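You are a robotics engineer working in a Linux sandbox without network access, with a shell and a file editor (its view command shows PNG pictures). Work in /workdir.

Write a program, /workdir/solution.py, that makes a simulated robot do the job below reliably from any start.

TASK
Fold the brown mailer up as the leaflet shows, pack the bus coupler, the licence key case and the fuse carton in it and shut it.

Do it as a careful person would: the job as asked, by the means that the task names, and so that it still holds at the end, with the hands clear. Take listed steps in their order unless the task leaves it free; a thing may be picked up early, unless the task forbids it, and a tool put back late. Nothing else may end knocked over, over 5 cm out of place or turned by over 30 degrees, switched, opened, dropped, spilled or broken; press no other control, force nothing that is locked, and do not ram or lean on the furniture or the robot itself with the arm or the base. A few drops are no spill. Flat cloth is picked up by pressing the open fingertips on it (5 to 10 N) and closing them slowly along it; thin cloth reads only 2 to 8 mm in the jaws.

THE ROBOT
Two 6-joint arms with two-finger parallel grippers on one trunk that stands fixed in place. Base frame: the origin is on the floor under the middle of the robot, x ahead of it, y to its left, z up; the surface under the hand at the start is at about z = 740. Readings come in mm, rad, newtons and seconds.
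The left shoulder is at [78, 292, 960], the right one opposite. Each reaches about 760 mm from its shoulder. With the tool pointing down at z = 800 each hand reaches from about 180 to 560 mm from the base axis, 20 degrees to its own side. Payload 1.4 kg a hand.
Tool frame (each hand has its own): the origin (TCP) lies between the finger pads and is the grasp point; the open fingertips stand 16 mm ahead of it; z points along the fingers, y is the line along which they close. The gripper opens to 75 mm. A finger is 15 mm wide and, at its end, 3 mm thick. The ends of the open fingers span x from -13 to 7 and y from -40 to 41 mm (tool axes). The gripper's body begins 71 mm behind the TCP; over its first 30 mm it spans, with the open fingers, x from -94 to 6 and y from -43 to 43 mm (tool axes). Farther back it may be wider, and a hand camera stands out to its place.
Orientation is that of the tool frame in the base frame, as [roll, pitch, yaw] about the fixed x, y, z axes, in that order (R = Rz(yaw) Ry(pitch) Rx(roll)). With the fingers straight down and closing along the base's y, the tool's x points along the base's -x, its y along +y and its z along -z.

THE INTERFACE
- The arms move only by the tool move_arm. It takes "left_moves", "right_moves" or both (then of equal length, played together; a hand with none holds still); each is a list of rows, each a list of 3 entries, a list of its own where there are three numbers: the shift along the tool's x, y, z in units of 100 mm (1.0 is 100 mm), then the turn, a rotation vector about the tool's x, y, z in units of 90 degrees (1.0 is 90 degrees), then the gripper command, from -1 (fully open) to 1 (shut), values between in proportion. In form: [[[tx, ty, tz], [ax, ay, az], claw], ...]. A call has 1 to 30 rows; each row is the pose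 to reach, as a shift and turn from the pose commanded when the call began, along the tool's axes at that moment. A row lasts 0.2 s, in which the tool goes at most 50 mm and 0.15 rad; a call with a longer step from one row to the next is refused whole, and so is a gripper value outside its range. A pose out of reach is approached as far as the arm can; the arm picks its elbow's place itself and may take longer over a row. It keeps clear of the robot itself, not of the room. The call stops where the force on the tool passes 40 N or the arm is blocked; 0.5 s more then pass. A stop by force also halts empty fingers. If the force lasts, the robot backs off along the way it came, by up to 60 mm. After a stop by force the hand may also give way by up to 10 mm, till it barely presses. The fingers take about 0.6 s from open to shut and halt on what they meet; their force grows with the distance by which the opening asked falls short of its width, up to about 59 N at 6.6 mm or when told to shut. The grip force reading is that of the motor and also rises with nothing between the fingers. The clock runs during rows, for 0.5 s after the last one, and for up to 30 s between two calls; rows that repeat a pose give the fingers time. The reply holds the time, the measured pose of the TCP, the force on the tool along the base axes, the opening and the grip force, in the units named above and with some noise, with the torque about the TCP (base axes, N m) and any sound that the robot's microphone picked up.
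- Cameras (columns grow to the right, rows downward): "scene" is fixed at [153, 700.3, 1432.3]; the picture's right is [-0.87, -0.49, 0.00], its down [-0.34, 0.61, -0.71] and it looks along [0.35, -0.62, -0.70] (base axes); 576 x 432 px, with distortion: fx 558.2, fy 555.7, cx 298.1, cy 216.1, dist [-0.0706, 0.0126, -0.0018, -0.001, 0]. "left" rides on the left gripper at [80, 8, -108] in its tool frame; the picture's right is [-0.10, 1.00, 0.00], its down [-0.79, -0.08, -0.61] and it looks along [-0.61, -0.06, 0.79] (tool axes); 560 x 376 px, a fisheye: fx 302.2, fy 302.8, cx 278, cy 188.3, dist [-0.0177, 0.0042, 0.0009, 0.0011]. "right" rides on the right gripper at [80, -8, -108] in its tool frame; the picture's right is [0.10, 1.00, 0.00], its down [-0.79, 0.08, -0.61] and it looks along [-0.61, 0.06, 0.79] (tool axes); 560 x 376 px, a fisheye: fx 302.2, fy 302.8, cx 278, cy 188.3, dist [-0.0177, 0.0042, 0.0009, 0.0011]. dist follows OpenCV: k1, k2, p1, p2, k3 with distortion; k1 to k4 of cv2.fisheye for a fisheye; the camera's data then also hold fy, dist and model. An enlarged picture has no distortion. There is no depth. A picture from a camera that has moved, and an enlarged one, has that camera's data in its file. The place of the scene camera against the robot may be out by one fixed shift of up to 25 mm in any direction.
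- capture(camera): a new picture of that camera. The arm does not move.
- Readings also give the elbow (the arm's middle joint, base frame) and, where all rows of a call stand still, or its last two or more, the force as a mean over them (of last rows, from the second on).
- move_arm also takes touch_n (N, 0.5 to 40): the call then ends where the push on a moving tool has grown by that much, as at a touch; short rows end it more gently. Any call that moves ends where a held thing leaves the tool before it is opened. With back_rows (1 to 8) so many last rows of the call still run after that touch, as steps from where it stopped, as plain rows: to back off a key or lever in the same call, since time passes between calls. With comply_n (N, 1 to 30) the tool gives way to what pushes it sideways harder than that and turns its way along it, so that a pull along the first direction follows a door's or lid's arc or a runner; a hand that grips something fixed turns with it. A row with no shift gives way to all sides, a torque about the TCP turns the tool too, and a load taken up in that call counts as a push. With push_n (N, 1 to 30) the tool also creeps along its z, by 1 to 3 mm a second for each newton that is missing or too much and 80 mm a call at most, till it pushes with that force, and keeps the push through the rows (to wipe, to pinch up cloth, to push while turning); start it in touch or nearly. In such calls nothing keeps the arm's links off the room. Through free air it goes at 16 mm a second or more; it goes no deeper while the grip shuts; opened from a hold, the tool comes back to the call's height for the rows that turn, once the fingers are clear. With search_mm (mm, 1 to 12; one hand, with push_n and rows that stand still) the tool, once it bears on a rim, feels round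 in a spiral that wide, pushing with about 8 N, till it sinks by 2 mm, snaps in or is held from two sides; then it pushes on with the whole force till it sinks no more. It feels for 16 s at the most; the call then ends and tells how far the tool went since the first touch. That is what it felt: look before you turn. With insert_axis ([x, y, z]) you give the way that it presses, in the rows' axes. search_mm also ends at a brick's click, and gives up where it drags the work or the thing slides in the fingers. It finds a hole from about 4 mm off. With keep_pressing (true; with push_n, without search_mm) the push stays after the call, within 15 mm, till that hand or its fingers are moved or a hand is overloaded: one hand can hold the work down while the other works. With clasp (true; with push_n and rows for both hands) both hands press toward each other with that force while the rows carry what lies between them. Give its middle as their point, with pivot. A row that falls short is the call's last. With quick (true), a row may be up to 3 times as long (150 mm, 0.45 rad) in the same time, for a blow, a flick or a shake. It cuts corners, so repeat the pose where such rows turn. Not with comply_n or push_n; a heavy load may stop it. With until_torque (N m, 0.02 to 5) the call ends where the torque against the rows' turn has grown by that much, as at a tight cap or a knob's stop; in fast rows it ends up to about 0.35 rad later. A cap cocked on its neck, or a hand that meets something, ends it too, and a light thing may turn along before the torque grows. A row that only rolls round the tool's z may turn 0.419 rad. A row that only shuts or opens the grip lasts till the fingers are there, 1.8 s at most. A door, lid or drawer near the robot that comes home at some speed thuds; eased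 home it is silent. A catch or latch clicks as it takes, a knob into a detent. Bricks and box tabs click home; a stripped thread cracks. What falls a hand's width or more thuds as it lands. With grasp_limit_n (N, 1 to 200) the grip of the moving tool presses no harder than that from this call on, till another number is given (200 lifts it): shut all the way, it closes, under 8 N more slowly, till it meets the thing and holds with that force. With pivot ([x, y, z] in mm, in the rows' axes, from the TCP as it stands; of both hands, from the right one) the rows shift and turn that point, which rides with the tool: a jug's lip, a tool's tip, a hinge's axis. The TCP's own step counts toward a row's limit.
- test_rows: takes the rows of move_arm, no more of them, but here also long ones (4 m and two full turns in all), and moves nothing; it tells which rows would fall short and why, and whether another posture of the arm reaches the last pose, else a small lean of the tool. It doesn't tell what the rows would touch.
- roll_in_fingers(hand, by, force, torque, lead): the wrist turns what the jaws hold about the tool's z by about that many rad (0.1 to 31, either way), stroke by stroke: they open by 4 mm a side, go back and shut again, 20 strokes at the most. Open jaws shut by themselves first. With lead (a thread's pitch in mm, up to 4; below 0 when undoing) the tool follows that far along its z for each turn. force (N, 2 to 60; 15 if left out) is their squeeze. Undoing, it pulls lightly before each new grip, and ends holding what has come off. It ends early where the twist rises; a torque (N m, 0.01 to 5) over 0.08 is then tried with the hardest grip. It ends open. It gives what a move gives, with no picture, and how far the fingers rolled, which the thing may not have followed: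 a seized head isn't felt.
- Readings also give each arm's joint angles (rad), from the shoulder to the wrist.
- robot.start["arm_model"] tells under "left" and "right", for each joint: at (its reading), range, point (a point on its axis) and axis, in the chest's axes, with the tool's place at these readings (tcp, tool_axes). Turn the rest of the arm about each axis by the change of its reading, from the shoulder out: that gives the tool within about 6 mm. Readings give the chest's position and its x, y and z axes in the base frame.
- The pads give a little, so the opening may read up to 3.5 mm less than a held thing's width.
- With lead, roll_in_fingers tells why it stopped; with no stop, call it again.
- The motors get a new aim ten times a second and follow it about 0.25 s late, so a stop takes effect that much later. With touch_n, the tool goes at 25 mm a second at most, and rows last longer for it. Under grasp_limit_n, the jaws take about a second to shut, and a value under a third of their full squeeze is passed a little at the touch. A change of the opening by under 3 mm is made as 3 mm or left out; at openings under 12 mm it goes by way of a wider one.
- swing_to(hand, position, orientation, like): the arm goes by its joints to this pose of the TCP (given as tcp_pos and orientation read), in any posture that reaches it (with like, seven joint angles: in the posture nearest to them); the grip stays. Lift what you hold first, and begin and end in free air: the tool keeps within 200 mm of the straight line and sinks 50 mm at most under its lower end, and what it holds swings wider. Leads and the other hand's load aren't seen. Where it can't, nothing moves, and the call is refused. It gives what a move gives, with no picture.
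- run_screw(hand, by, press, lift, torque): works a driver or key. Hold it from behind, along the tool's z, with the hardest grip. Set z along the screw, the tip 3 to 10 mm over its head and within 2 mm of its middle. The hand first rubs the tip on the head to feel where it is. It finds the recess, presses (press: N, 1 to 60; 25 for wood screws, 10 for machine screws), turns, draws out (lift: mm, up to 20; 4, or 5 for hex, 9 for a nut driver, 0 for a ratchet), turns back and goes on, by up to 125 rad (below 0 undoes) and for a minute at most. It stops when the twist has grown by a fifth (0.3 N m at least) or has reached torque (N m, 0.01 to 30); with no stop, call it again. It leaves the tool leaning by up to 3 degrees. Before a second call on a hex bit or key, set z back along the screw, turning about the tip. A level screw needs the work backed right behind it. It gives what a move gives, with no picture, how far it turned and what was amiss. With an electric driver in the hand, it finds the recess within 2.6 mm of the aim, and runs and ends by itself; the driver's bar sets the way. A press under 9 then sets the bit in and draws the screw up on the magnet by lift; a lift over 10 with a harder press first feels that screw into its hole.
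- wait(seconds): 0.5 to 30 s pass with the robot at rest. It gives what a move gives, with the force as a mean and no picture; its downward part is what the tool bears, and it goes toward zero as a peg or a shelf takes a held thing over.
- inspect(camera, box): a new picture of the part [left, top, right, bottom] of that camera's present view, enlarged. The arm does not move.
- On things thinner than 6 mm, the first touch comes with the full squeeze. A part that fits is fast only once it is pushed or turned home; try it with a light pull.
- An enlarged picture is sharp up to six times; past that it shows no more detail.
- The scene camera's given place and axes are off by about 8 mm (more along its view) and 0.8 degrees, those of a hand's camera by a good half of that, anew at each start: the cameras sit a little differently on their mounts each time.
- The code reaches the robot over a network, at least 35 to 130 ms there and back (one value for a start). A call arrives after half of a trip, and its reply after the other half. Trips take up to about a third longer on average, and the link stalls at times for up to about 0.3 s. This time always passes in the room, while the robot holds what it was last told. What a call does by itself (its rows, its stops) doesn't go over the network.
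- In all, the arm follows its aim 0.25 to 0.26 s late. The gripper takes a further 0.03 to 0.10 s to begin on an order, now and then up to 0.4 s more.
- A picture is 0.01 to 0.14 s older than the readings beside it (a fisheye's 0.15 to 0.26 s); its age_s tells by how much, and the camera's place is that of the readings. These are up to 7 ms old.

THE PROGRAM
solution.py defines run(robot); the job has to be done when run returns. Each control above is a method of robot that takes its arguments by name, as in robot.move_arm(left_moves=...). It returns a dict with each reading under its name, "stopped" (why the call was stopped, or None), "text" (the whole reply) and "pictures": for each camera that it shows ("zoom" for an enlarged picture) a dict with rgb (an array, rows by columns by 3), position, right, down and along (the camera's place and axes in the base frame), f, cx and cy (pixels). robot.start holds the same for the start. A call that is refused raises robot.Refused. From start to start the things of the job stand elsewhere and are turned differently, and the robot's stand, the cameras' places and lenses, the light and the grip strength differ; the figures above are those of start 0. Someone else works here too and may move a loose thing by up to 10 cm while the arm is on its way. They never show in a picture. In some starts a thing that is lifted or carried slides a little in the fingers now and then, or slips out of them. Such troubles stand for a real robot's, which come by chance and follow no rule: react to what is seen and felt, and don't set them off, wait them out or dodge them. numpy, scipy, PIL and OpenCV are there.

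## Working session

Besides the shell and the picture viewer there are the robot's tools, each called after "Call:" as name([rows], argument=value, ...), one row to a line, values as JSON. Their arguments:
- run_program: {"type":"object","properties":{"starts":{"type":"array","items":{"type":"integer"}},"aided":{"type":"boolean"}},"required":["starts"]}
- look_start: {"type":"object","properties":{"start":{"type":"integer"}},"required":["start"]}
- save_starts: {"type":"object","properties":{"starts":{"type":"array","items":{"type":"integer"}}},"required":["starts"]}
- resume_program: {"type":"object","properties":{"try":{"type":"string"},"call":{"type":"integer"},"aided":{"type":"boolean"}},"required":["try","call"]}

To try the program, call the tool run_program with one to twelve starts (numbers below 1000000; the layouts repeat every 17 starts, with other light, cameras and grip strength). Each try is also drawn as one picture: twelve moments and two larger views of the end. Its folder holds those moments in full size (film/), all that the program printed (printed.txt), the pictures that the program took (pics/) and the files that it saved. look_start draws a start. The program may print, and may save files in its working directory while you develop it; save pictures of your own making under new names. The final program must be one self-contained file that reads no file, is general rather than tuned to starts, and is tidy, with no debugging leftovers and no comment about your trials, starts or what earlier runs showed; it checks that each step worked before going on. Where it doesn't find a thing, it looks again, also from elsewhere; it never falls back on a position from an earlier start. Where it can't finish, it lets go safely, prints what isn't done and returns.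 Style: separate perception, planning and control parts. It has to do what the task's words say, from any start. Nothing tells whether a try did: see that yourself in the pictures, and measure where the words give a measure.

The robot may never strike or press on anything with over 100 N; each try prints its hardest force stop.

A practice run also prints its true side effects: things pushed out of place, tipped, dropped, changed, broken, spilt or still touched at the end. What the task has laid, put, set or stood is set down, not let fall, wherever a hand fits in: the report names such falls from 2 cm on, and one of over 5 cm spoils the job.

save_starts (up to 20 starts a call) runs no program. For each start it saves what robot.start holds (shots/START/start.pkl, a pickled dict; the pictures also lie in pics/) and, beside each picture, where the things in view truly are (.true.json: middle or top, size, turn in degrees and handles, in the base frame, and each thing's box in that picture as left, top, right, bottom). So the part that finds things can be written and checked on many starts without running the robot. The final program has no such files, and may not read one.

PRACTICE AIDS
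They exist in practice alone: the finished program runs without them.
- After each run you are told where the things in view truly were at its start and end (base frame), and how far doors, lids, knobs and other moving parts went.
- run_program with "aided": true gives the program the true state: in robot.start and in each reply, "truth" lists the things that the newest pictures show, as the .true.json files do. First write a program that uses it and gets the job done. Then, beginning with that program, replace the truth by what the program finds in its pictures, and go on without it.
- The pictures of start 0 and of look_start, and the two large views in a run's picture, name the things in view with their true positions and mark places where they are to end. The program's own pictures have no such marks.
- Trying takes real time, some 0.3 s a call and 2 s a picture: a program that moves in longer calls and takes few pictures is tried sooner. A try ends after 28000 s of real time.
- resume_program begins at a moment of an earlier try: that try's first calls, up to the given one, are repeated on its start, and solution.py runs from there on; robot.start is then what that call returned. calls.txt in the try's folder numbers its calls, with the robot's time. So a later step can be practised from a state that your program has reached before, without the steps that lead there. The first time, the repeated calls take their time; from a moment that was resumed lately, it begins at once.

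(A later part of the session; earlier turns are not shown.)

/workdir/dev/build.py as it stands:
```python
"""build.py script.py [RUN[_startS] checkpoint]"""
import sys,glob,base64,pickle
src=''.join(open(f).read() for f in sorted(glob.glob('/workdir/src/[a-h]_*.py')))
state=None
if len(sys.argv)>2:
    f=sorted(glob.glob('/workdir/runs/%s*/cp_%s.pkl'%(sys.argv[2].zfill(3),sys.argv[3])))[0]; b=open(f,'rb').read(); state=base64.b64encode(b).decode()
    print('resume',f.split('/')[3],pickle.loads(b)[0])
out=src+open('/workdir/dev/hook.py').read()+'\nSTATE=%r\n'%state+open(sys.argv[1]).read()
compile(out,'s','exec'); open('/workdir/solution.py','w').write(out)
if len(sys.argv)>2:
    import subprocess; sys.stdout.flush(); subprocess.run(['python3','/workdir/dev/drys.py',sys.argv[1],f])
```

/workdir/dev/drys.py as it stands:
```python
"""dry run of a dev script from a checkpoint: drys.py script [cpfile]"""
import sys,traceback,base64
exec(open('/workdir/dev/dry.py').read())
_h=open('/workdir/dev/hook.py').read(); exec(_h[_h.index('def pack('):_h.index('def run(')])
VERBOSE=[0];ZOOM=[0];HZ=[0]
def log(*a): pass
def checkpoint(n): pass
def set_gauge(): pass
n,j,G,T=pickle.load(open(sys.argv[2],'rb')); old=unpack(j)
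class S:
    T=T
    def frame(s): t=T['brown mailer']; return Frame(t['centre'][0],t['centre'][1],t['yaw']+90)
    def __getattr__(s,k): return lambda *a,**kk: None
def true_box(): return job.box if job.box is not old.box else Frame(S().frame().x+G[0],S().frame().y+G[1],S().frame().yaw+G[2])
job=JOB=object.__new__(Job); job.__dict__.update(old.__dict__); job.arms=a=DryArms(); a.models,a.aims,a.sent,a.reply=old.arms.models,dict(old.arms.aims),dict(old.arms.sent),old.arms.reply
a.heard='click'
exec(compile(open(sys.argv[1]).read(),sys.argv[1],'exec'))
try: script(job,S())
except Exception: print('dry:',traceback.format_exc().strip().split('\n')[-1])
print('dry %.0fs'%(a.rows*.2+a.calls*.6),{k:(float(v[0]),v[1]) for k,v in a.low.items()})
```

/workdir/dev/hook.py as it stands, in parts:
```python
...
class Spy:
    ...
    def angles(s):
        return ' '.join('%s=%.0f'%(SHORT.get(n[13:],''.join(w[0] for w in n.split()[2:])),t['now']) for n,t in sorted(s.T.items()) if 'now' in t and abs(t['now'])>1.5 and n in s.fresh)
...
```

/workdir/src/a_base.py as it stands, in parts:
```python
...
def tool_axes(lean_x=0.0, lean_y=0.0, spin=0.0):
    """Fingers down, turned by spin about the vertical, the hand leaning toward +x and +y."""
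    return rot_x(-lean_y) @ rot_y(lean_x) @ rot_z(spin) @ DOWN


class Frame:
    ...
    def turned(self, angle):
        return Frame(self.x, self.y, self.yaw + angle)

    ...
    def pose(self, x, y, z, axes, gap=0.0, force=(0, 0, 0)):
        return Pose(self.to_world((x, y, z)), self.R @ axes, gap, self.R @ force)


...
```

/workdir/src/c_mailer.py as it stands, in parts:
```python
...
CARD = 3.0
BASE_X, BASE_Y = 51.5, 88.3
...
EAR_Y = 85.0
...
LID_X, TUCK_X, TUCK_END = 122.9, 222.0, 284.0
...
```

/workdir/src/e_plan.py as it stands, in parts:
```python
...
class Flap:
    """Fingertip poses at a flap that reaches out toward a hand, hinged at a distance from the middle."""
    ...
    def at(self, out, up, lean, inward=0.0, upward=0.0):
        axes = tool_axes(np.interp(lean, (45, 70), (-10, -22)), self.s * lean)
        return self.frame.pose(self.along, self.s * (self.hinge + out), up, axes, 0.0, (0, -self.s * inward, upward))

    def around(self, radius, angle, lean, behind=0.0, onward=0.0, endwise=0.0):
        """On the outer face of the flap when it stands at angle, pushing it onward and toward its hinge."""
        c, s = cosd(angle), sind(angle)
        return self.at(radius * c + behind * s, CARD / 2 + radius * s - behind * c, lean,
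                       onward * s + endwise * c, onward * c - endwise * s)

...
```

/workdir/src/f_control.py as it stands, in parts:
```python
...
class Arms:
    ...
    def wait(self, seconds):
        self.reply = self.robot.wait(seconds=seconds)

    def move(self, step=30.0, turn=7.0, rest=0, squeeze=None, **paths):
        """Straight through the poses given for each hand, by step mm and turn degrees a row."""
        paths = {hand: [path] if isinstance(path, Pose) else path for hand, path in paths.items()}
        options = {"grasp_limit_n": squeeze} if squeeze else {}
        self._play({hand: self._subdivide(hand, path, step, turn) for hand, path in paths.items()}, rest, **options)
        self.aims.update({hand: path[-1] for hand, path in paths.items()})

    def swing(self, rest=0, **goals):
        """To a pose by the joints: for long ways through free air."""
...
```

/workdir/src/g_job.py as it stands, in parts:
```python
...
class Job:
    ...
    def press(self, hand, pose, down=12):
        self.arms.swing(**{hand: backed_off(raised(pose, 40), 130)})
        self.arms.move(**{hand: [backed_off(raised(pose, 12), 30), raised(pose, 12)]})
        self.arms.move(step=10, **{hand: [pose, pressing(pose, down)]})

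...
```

Call:
resume_program(try="030_start4", call=88, aided=true)

```text
start 4: the program ran to its end; ended at 341 s after 64 calls; force stops 0; side effects: parcel box front is still touched; picture: runs/058_start4/film.png
truly, at the start (base frame, mm): brown mailer middle [416.0, 20.0, 741.0], turned -101.0 degrees; bus coupler middle [386.0, -275.0, 748.0], turned 7.0 degrees; brown mailer inside top [420.0, 19.0, 743.0], turned -101.0 degrees; licence key case middle [608.0, -228.0, 748.0], turned -155.0 degrees; fuse carton middle [596.0, 397.0, 748.0], turned 22.0 degrees; brown mailer right front ear middle [311.0, -70.0, 741.0], turned to -0.0 degrees (shut 90.0, open 0.0); brown mailer right wall top middle [385.0, -140.0, 741.0], turned to -0.0 degrees (shut 90.0, open 0.0); brown mailer right inner wall middle [378.0, -177.0, 741.0], turned to -0.0 degrees (shut 90.0, open 0.0); brown mailer right outer wall middle [392.0, -102.0, 741.0], turned to -0.0 degrees (shut 90.0, open 0.0); brown mailer left front ear middle [353.0, 142.0, 741.0], turned to -0.0 degrees (shut 90.0, open 0.0); brown mailer front wall middle [331.0, 36.0, 741.0], turned to 0.0 degrees (shut 90.0, open 0.0); brown mailer right back ear middle [479.0, -102.0, 741.0], turned to 0.0 degrees (shut 90.0, open 0.0); brown mailer left outer wall middle [440.0, 141.0, 741.0], turned to -0.0 degrees (shut 90.0, open 0.0); brown mailer left wall top middle [447.0, 180.0, 741.0], turned to -0.0 degrees (shut 90.0, open 0.0); brown mailer back wall middle [502.0, 3.0, 741.0], turned to -0.0 degrees (shut 90.0, open 0.0); brown mailer left inner wall middle [454.0, 217.0, 741.0], turned to -0.0 degrees (shut 90.0, open 0.0)
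truly, at the end (base frame, mm): brown mailer middle [405.0, -1.0, 741.0], turned -89.0 degrees; bus coupler middle [386.0, -275.0, 748.0], turned 7.0 degrees; brown mailer inside top [409.0, -1.0, 743.0], turned -89.0 degrees; licence key case middle [608.0, -228.0, 748.0], turned -155.0 degrees; fuse carton middle [596.0, 397.0, 748.0], turned 22.0 degrees; brown mailer front wall middle [352.0, -1.0, 777.0], turned to 87.5 degrees (shut 90.0, open 0.0); brown mailer left front ear middle [351.0, 106.0, 775.0], turned to -1.3 degrees (shut 90.0, open 0.0); brown mailer back wall middle [464.0, 0.0, 776.0], turned to 77.9 degrees (shut 90.0, open 0.0); brown mailer right front ear middle [353.0, -109.0, 775.0], turned to -1.3 degrees (shut 90.0, open 0.0); brown mailer left outer wall middle [404.0, 123.0, 742.0], turned to 0.1 degrees (shut 90.0, open 0.0); brown mailer lid middle [482.0, 0.0, 860.0], turned to 0.4 degrees (shut 90.0, open 0.0); brown mailer left back ear middle [467.0, 107.0, 774.0], turned to -10.0 degrees (shut 90.0, open 0.0); brown mailer right outer wall middle [406.0, -125.0, 742.0], turned to 0.4 degrees (shut 90.0, open 0.0); brown mailer right back ear middle [469.0, -108.0, 774.0], turned to -10.0 degrees (shut 90.0, open 0.0); brown mailer left wall top middle [404.0, 162.0, 742.0], turned to 0.0 degrees (shut 90.0, open 0.0); brown mailer left lid wing middle [481.0, 103.0, 859.0], turned to 0.1 degrees (shut 90.0, open 0.0)
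truly, parts that move: brown mailer right front ear turns from 90 (shut) to 0 (open) degrees: -0 at the start, -2.2 to 0.2 on the way, -1.3 at the end; brown mailer right wall top turns from 90 (shut) to 0 (open) degrees: -0 at the start, -0.1 to 0.1 on the way, -0.1 at the end; brown mailer right inner wall turns from 90 (shut) to 0 (open) degrees: -0 at the start, -0 to -0 on the way, -0 at the end; brown mailer right outer wall turns from 90 (shut) to 0 (open) degrees: -0 at the start, -0 to 0.4 on the way, 0.4 at the end; brown mailer left front ear turns from 90 (shut) to 0 (open) degrees: -0 at the start, -2.2 to 0.5 on the way, -1.3 at the end; brown mailer front wall turns from 90 (shut) to 0 (open) degrees: 0 at the start, 0 to 135.6 on the way, 87.5 at the end; brown mailer right back ear turns from 90 (shut) to 0 (open) degrees: 0 at the start, -23.5 to 0.1 on the way, -10 at the end; brown mailer left outer wall turns from 90 (shut) to 0 (open) degrees: -0 at the start, -0 to 0.6 on the way, 0.1 at the end
```

```bash
cd /workdir; d=$(ls -d runs/* | tail -1); echo $d; cat $d/out.txt | cut -c1-150 | grep -v ' 23[0-9]\] d'
```

```text
runs/058_start4
89 r [-129    0  127] d[-1  0  1] F[ 0.8  0.2 -0.2] |  | [ 1 -4  2] 1
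90 r [-26   1  17] d[2 1 2] F[-0.1  0.   0.1] |  | [ 1 -4  2] 1
91 r [-29   0   0] d[-1  0 -3] F[  0.4  -0.3 -14.9] |  | [ 1 -4  1] 1
92 l [297   3 100] d[-1  3  0] F[-0.1  0.1  0.1] |  | [ 1 -4  1] 1
93 l [295   2  12] d[-1  2  0] F[0.2 0.3 0.7] |  | [ 1 -4  1] 1
94 l [295  -2   0] d[-1 -2  1] F[ 0.   0.2 -5.3] |  | [ 1 -4  1] 1
95 l [288  -2  -1] d[ 2 -2  0] F[-3.6  0.2 -6. ] |  | [ 1 -4  1] 1
96 l [273   3  58] d[-7  3 -2] F[-0.2  1.9  1.7] | B=9 L=8 T=3 | [ 1 -4  1] 1
97 l [120  -5  67] d[ 5 -5  1] F[-3.6 -0.2  0.2] | B=41 L=10 | [-2 -5  1] -0
98 l [ 9  1 29] d[ 8  1 15] F[-10.1  -2.7 -12.5] | B=143 lbe=-16 L=-4 rbe=-16 | [-3 -5  1] -0
100 l [77 -1 48] d[ 0 -1  1] F[-0.2 -0.1  0.2] | B=81 lbe=-6 L=2 rbe=-6 | [-3 -5  1] -0
101 l [249   2 111] d[-2  2  1] F[ 0.3 -0.4 -0.2] | B=81 lbe=-6 L=2 rbe=-6 | [-3 -5  1] -0
103 r [-32   3   8] d[-1  3 -2] F[-0.3 -0.5 -0.2] | B=81 lbe=-6 L=2 rbe=-6 | [-3 -5  1] -0
104 r [-108    3  103] d[-1  3 -2] F[ 0.2 -0.4  0.4] | B=81 lbe=-6 L=2 | [-3 -5  1] -0
B=81 lbe=-6 L=2
== checkpoint b1 call 105 t=220 (403.1, -4.4, 83.4 deg) (407.0, -4.0, 84.0 deg) B=81 lbe=-6 L=2
106 r [-184   21   81] d[-3  1  1] F[ 3.9 -1.4 -2.1] | B=81 lbe=-6 L=2 | [ 1 -4  1] 1
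107 l [  0 118 201] d[ 0 -2  1] F[ 0.1  0.  -0.6] r [-141   17    8] d[-1 -3  0] F[0.1 0.6 0.3] | B=81 lbe=-6 L=2 | [ 1 -4  1] 1
108 l [  8  20 187] d[-2  0  2] F[ 0.  -0.6 -0.7] | B=81 lbe=-6 L=2 | [ 1 -4  1] 1
109 l [150  19 185] d[ 0 -1  0] F[-0.1 -0.4 -0.3] | B=68 lbe=-6 L=2 | [ 2 -4  9] 1 tilt 8
110 r [-99  19   8] d[-1 -1  1] F[ 1.8 -0.7 -0.5] | B=68 L=2 | [ 5 -3  9] 1 tilt 8
111 l [ 10  21 184] d[ 0  1 -1] F[0.3 0.4 0.5] | B=68 L=2 | [ 6 -3  9] 1 tilt 8
112 l [13 24 20] d[-1 -1  2] F[-0.2  0.3 -0.7] | B=68 lbe=-6 L=2 rbe=-6 | [ 6 -3  9] 1 tilt 8
113 l [14 26  0] d[ 0  1 -3] F[ -0.4   0.5 -23.8] | B=68 F=15 lbe=-6 L=2 rbe=-6 | [ 5 -3  1] 1
114 r [-104   19    4] d[-1 -1 -4] F[-1.6  0.8  1.8] | B=68 F=14 lbe=-6 L=2 rbe=-6 | [ 5 -3  1] 1
115 r [-95  22  33] d[-5  2 -7] F[ 3.3 -0.4  1.8] | B=68 F=37 lbe=-6 L=2 rbe=-6 | [ 5 -3  1] 1
117 r [-106   20   14] d[-2  0 -2] F[ 1.6 -0.8  0.4] | B=68 F=20 lbe=-6 L=2 rbe=-6 | [ 6 -3  1] 1
118 r [-184   22   77] d[-2  2 -3] F[ 1.1 -0.9 -0.6] | B=68 F=18 lbe=-6 L=2 rbe=-6 | [ 6 -3  1] 1
120 l [16 29  9] d[ 2  4 -6] F[ 0.  -0.1  2.1] | B=68 F=18 lbe=-6 L=2 rbe=-6 | [ 6 -3  1] 1
121 l [-2 21 95] d[-2  1 -5] F[ 0.2 -0.1  1.7] | B=68 F=18 lbe=-6 L=2 rbe=-6 | [ 6 -3  1] 1
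122 l [251 119 200] d[ 1 -1  0] F[-0.2  0.1  0.2] | B=68 lbe=-6 L=2 rbe=-6 | [ 6 -3  1] 1
B=68 F=18 lbe=-6 L=2
== checkpoint f1 call 123 t=261 (403.1, 0.6, 83.4 deg) (407.0, 1.0, 84.0 deg) B=68 F=18 lbe=-6 L=2
124 r [-130   -1  127] d[-2 -1  0] F[ 1.6 -0.2 -0.7] | B=68 F=18 lbe=-6 L=2 rbe=-6 | [ 1 -4  1] 1
125 r [-28   0  15] d[0 0 0] F[ 0.2 -0.1  0.1] | B=68 F=18 lbe=-6 L=2 rbe=-6 | [ 1 -4  1] 1
126 r [-31  -1   0] d[-3 -1 -3] F[  1.4  -0.3 -15.5] | B=68 F=18 lbe=-6 L=2 rbe=-6 | [ 1 -5  1] 1
127 l [253   1 112] d[1 1 2] F[-0.7 -0.4 -1. ] | B=68 F=18 lbe=-6 L=2 rbe=-6 | [ 1 -5  1] 1
128 l [93 -3 37] d[ 1 -3  2] F[-0.8  0.  -0.1] | B=68 F=18 lbe=-6 L=2 rbe=-6 | [ 1 -5  1] 1
129 l [ 6  3 31] d[ 5  3 17] F[ -9.1  -3.2 -12.5] | B=145 F=18 lbe=-22 L=-7 rbe=-22 | [ 0 -5  1] 1
131 l [77 -1 48] d[ 0 -1  1] F[ 0.3  0.4 -0. ] | B=85 F=18 lbe=-10 rbe=-10 | [ 0 -5  1] 1
132 l [252   5 108] d[ 0  5 -2] F[0.4 0.3 0.7] | B=85 F=18 lbe=-10 rbe=-10 | [ 0 -5  1] 1
134 r [-31   3   9] d[0 3 0] F[-0.  -0.5 -0.4] | B=85 F=18 lbe=-10 rbe=-10 | [ 0 -4  1] 1
135 r [-106    2  101] d[ 0  2 -4] F[-1.6  0.2  1.4] | B=85 F=18 lbe=-10 | [ 0 -4  1] 1
B=85 F=18 lbe=-10
== checkpoint b2 call 136 t=296 (403.1, -0.4, 83.4 deg) (407.0, 0.0, 84.0 deg) B=85 F=18 lbe=-10
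137 r [-184   19   83] d[-3 -1  3] F[ 4.  -1.2 -2.6] | B=85 F=18 lbe=-10 | [ 1 -4  1] 1
138 l [ -1 120 201] d[-1  0  1] F[ 0.2  0.  -0.2] r [-139   18   11] d[ 0 -2  3] F[-0.   0.5  0.1] | B=85 F=18 lbe=-10 | [ 1 -4  1] 1
139 l [15 22 22] d[ 1 -3  4] F[-0.5 -0.1 -1.7] | B=85 F=18 lbe=-10 rbe=-10 | [ 1 -4  1] 1
140 l [17 27  0] d[ 3  2 -3] F[ -0.5   0.7 -23.8] | B=85 F=18 lbe=-10 rbe=-10 | [ 1 -4  1] 1
141 r [-103   21    8] d[0 1 0] F[ 0.2  0.3 -0.1] | B=85 F=19 lbe=-10 rbe=-10 | [ 1 -4  1] 1
142 r [-17  17  39] d[-7 -3  3] F[10.5 -1.4 -7.3] | B=85 F=136 lbe=-10 lfe=-2 rbe=-10 rfe=-2 | [ 1 -4  1] 1
144 r [-85  19  45] d[ 0 -1  2] F[0.3 0.  0.4] | B=84 F=78 lbe=-10 rbe=-10 | [ 2 -4  1] 1
145 r [-181   20  129] d[ 1  0 -1] F[-0.2 -0.2  0.4] | B=84 F=78 lbe=-10 rbe=-10 | [ 2 -4  1] 1
147 l [16 27 12] d[ 2  2 -3] F[-0.1 -0.4  0.8] | B=84 F=78 lbe=-10 rbe=-10 | [ 2 -4  1] 1
148 l [ 0 20 99] d[ 0  0 -1] F[ 0.  -0.3  0.2] | B=84 F=78 lbe=-10 rbe=-10 | [ 2 -4  1] 1
B=84 F=78 lbe=-10 rbe=-10
== checkpoint f2 call 148 t=330 (403.1, 0.6, 83.4 deg) (407.0, 1.0, 84.0 deg) B=84 F=78 lbe=-10 rbe=-10
149 l [-67  -1  50] d[-1 -1  4] F[-0.2 -0.8 -1.6] g60/60 | B=84 F=78 lbe=-10 rbe=-10 | [ 1 -4  1] 1
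150 l [-54   1  45] d[-1  1 -1] F[-0.2 -0.4 -0.1] g0/2 | B=81 F=87 lbe=-10 rbe=-10 | [ 0 -5  2] -0
151 l [-7 55 43] d[ 0 -1 -3] F[ 0.8  0.9 -0.1] g0/2 | B=78 F=87 lbe=-10 rbe=-10 | [-2 -3  2] -82
152 l [-4 58 41] d[ 3  2 -5] F[  0.3   0.8 -12.7] g0/2 | B=78 F=88 lbe=-10 rbe=-10 | [-1 -2  1] -82
B=78 F=88 lbe=-10 rbe=-10 (400.0, 0.0, 0.0 deg) (401.1, -1.4, 0.4 deg)
== checkpoint ahead call 152 t=341 (401.1, -1.4, 0.4 deg) (405.0, -1.0, 1.0 deg) B=78 F=88 lbe=-10 rbe=-10
```

```bash
cd /workdir; cat > dev/s3.py <<'EOF'
def script(job,spy):
    VERBOSE[0]=True
    arms, work = job.arms, job.box.turned(-90)
    chain = Flap("left", work, BASE_X, TUCK_END - BASE_X, 2 * EAR_Y)
    way_out = [chain.at(70, 45, 60), chain.at(200, 110, 30)]
    job.press("right", work.pose(0, -28, CARD, tool_axes(0, -50)), 16)
    arms.swing(left=way_out[1])
    arms.move(left=[way_out[0], chain.around(52, 45, 70, 4)])
    def on(a,f=0): return chain.around(52,a,np.interp(a,(55,100),(70,45)),4,f)
    for top in (78,88,100,112,125):
        arms.move(step=10,left=[on(a,max(0,a-68)*.085) for a in np.linspace(60,top,6)])
        arms.wait(1)
        arms.move(step=5,left=[on(a,max(0,a-68)*.085) for a in np.linspace(top,58,8)])
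    arms.wait(20); log(spy.angles())
    arms.wait(30); log(spy.angles())
    arms.wait(30); log(spy.angles())
EOF
cd dev; python3 build.py s3.py 058 f1
```

```text
resume 058_start4 123
dry 125s {}
```

Call:
resume_program(try="058_start4", call=123, aided=true)

```text
start 4: the program ran to its end; ended at 392 s after 23 calls; force stops 0; side effects: parcel box is still touched; picture: runs/059_start4/film.png
truly, at the start (base frame, mm): brown mailer middle [416.0, 20.0, 741.0], turned -101.0 degrees; bus coupler middle [386.0, -275.0, 748.0], turned 7.0 degrees; brown mailer inside top [420.0, 19.0, 743.0], turned -101.0 degrees; licence key case middle [608.0, -228.0, 748.0], turned -155.0 degrees; fuse carton middle [596.0, 397.0, 748.0], turned 22.0 degrees; brown mailer right front ear middle [311.0, -70.0, 741.0], turned to -0.0 degrees (shut 90.0, open 0.0); brown mailer right wall top middle [385.0, -140.0, 741.0], turned to -0.0 degrees (shut 90.0, open 0.0); brown mailer right inner wall middle [378.0, -177.0, 741.0], turned to -0.0 degrees (shut 90.0, open 0.0); brown mailer right outer wall middle [392.0, -102.0, 741.0], turned to -0.0 degrees (shut 90.0, open 0.0); brown mailer left front ear middle [353.0, 142.0, 741.0], turned to -0.0 degrees (shut 90.0, open 0.0); brown mailer front wall middle [331.0, 36.0, 741.0], turned to 0.0 degrees (shut 90.0, open 0.0); brown mailer right back ear middle [479.0, -102.0, 741.0], turned to 0.0 degrees (shut 90.0, open 0.0); brown mailer left outer wall middle [440.0, 141.0, 741.0], turned to -0.0 degrees (shut 90.0, open 0.0); brown mailer left wall top middle [447.0, 180.0, 741.0], turned to -0.0 degrees (shut 90.0, open 0.0); brown mailer back wall middle [502.0, 3.0, 741.0], turned to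 -0.0 degrees (shut 90.0, open 0.0); brown mailer left inner wall middle [454.0, 217.0, 741.0], turned to -0.0 degrees (shut 90.0, open 0.0)
truly, at the end (base frame, mm): brown mailer middle [407.0, 0.0, 741.0], turned -6.0 degrees; bus coupler middle [386.0, -275.0, 748.0], turned 7.0 degrees; brown mailer inside top [408.0, 4.0, 743.0], turned -6.0 degrees; licence key case middle [608.0, -228.0, 748.0], turned -155.0 degrees; fuse carton middle [596.0, 397.0, 748.0], turned 22.0 degrees; brown mailer back wall middle [413.0, 57.0, 777.0], turned to 81.2 degrees (shut 90.0, open 0.0); brown mailer front wall middle [398.0, -84.0, 753.0], turned to 18.4 degrees (shut 90.0, open 0.0); brown mailer lid middle [415.0, 68.0, 861.0], turned to 1.9 degrees (shut 90.0, open 0.0); brown mailer left back ear middle [307.0, 70.0, 775.0], turned to -5.4 degrees (shut 90.0, open 0.0); brown mailer right front ear middle [506.0, -95.0, 752.0], turned to 0.2 degrees (shut 90.0, open 0.0); brown mailer right back ear middle [521.0, 47.0, 775.0], turned to -5.4 degrees (shut 90.0, open 0.0); brown mailer left front ear middle [291.0, -72.0, 752.0], turned to 0.4 degrees (shut 90.0, open 0.0); brown mailer left lid wing middle [312.0, 79.0, 860.0], turned to 0.1 degrees (shut 90.0, open 0.0); brown mailer right outer wall middle [531.0, -13.0, 742.0], turned to 0.1 degrees (shut 90.0, open 0.0); brown mailer right lid wing middle [517.0, 57.0, 860.0], turned to -0.2 degrees (shut 90.0, open 0.0); brown mailer left outer wall middle [284.0, 13.0, 742.0], turned to 0.4 degrees (shut 90.0, open 0.0)
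truly, parts that move: brown mailer right front ear turns from 90 (shut) to 0 (open) degrees: -0 at the start, -0 to 0.2 on the way, 0.2 at the end; brown mailer right wall top turns from 90 (shut) to 0 (open) degrees: -0 at the start, -0.1 to 0.1 on the way, -0.1 at the end; brown mailer right inner wall turns from 90 (shut) to 0 (open) degrees: -0 at the start, -0 to -0 on the way, -0 at the end; brown mailer right outer wall turns from 90 (shut) to 0 (open) degrees: -0 at the start, -0 to 0.2 on the way, 0.1 at the end; brown mailer left front ear turns from 90 (shut) to 0 (open) degrees: -0 at the start, -0 to 0.5 on the way, 0.4 at the end; brown mailer front wall turns from 90 (shut) to 0 (open) degrees: 0 at the start, 0 to 37.3 on the way, 18.4 at the end; brown mailer right back ear turns from 90 (shut) to 0 (open) degrees: 0 at the start, -17.1 to 0.1 on the way, -5.4 at the end; brown mailer left outer wall turns from 90 (shut) to 0 (open) degrees: -0 at the start, -0 to 0.6 on the way, 0.4 at the end
```

```bash
cd /workdir; d=$(ls -d runs/* | tail -1); echo $d; cat $d/out.txt | cut -c1-150 | grep -v ' 23[0-9]\] d'
```

```text
runs/059_start4
124 r [-129   -1  127] d[-2 -1  1] F[ 0.9  0.4 -0.6] | B=68 F=18 lbe=-6 L=2 rbe=-6 | [ 1 -4  1] 1
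125 r [-28   0  16] d[0 0 1] F[ 0.7 -0.2 -0.2] | B=68 F=18 lbe=-6 L=2 rbe=-6 | [ 1 -4  1] 1
126 r [-31  -1   0] d[-3 -1 -3] F[  1.3  -0.3 -15.5] | B=68 F=18 lbe=-6 L=2 rbe=-6 | [ 1 -4  1] 1
127 l [254   1 111] d[2 1 1] F[-0.8 -0.2 -0.8] | B=68 F=18 lbe=-6 L=2 rbe=-6 | [ 1 -4  1] 1
128 l [92 -2 37] d[ 1 -2  1] F[-0.7 -0.1  0.3] | B=68 F=18 lbe=-6 L=2 rbe=-6 | [ 1 -4  1] 1
129 l [66  2 50] d[ 0  2 -1] F[ 0.   0.2 -0.1] | B=76 F=18 lbe=-6 L=2 rbe=-6 | [ 1 -4  1] 1
131 l [82 -2 45] d[ 0 -2  1] F[ 0.2 -0.1  0.1] | B=76 F=18 lbe=-6 L=2 rbe=-6 | [ 0 -4  1] 1
132 l [55  4 52] d[-2  4 -1] F[-0.1  0.3  0.1] | B=87 F=18 lbe=-6 L=2 rbe=-6 | [ 0 -4  1] 1
134 l [82 -2 45] d[-1 -2  2] F[ 0.2 -0.1  0.3] | B=81 F=18 lbe=-6 L=2 rbe=-6 | [ 0 -4  1] 1
135 l [42  3 57] d[-5  3  3] F[-1.2 -0.2 -0.9] | B=101 F=18 lbe=-6 L=2 rbe=-6 | [ 0 -4  1] 1
137 l [82 -1 44] d[ 0 -1  1] F[-0.2 -0.6  0.8] | B=81 F=18 lbe=-6 L=2 rbe=-6 | [ 0 -4  1] 1
138 l [30  3 54] d[-6  3  2] F[-2.  -0.5 -1.1] | B=113 F=18 lbe=-6 L=2 rbe=-6 | [ 0 -4  1] 1
140 l [83 -2 45] d[ 0 -2  2] F[-0.4 -0.2  0.3] | B=81 F=18 lbe=-6 L=2 rbe=-6 | [ 0 -4  1] 1
141 l [19  4 47] d[-6  4  1] F[-1.9 -0.1 -2. ] | B=125 F=18 lbe=-6 L=2 rbe=-6 | [ 0 -4  1] 1
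143 l [81 -1 45] d[-1 -1  1] F[0.8 0.3 0.4] | B=81 F=18 lbe=-6 L=2 rbe=-6 | [ 0 -4  1] 1
B=81 F=18 lbe=-5 L=2 rbe=-5
B=81 F=18 lbe=-5 L=2 rbe=-5
B=81 F=18 lbe=-5 L=2 rbe=-5
```

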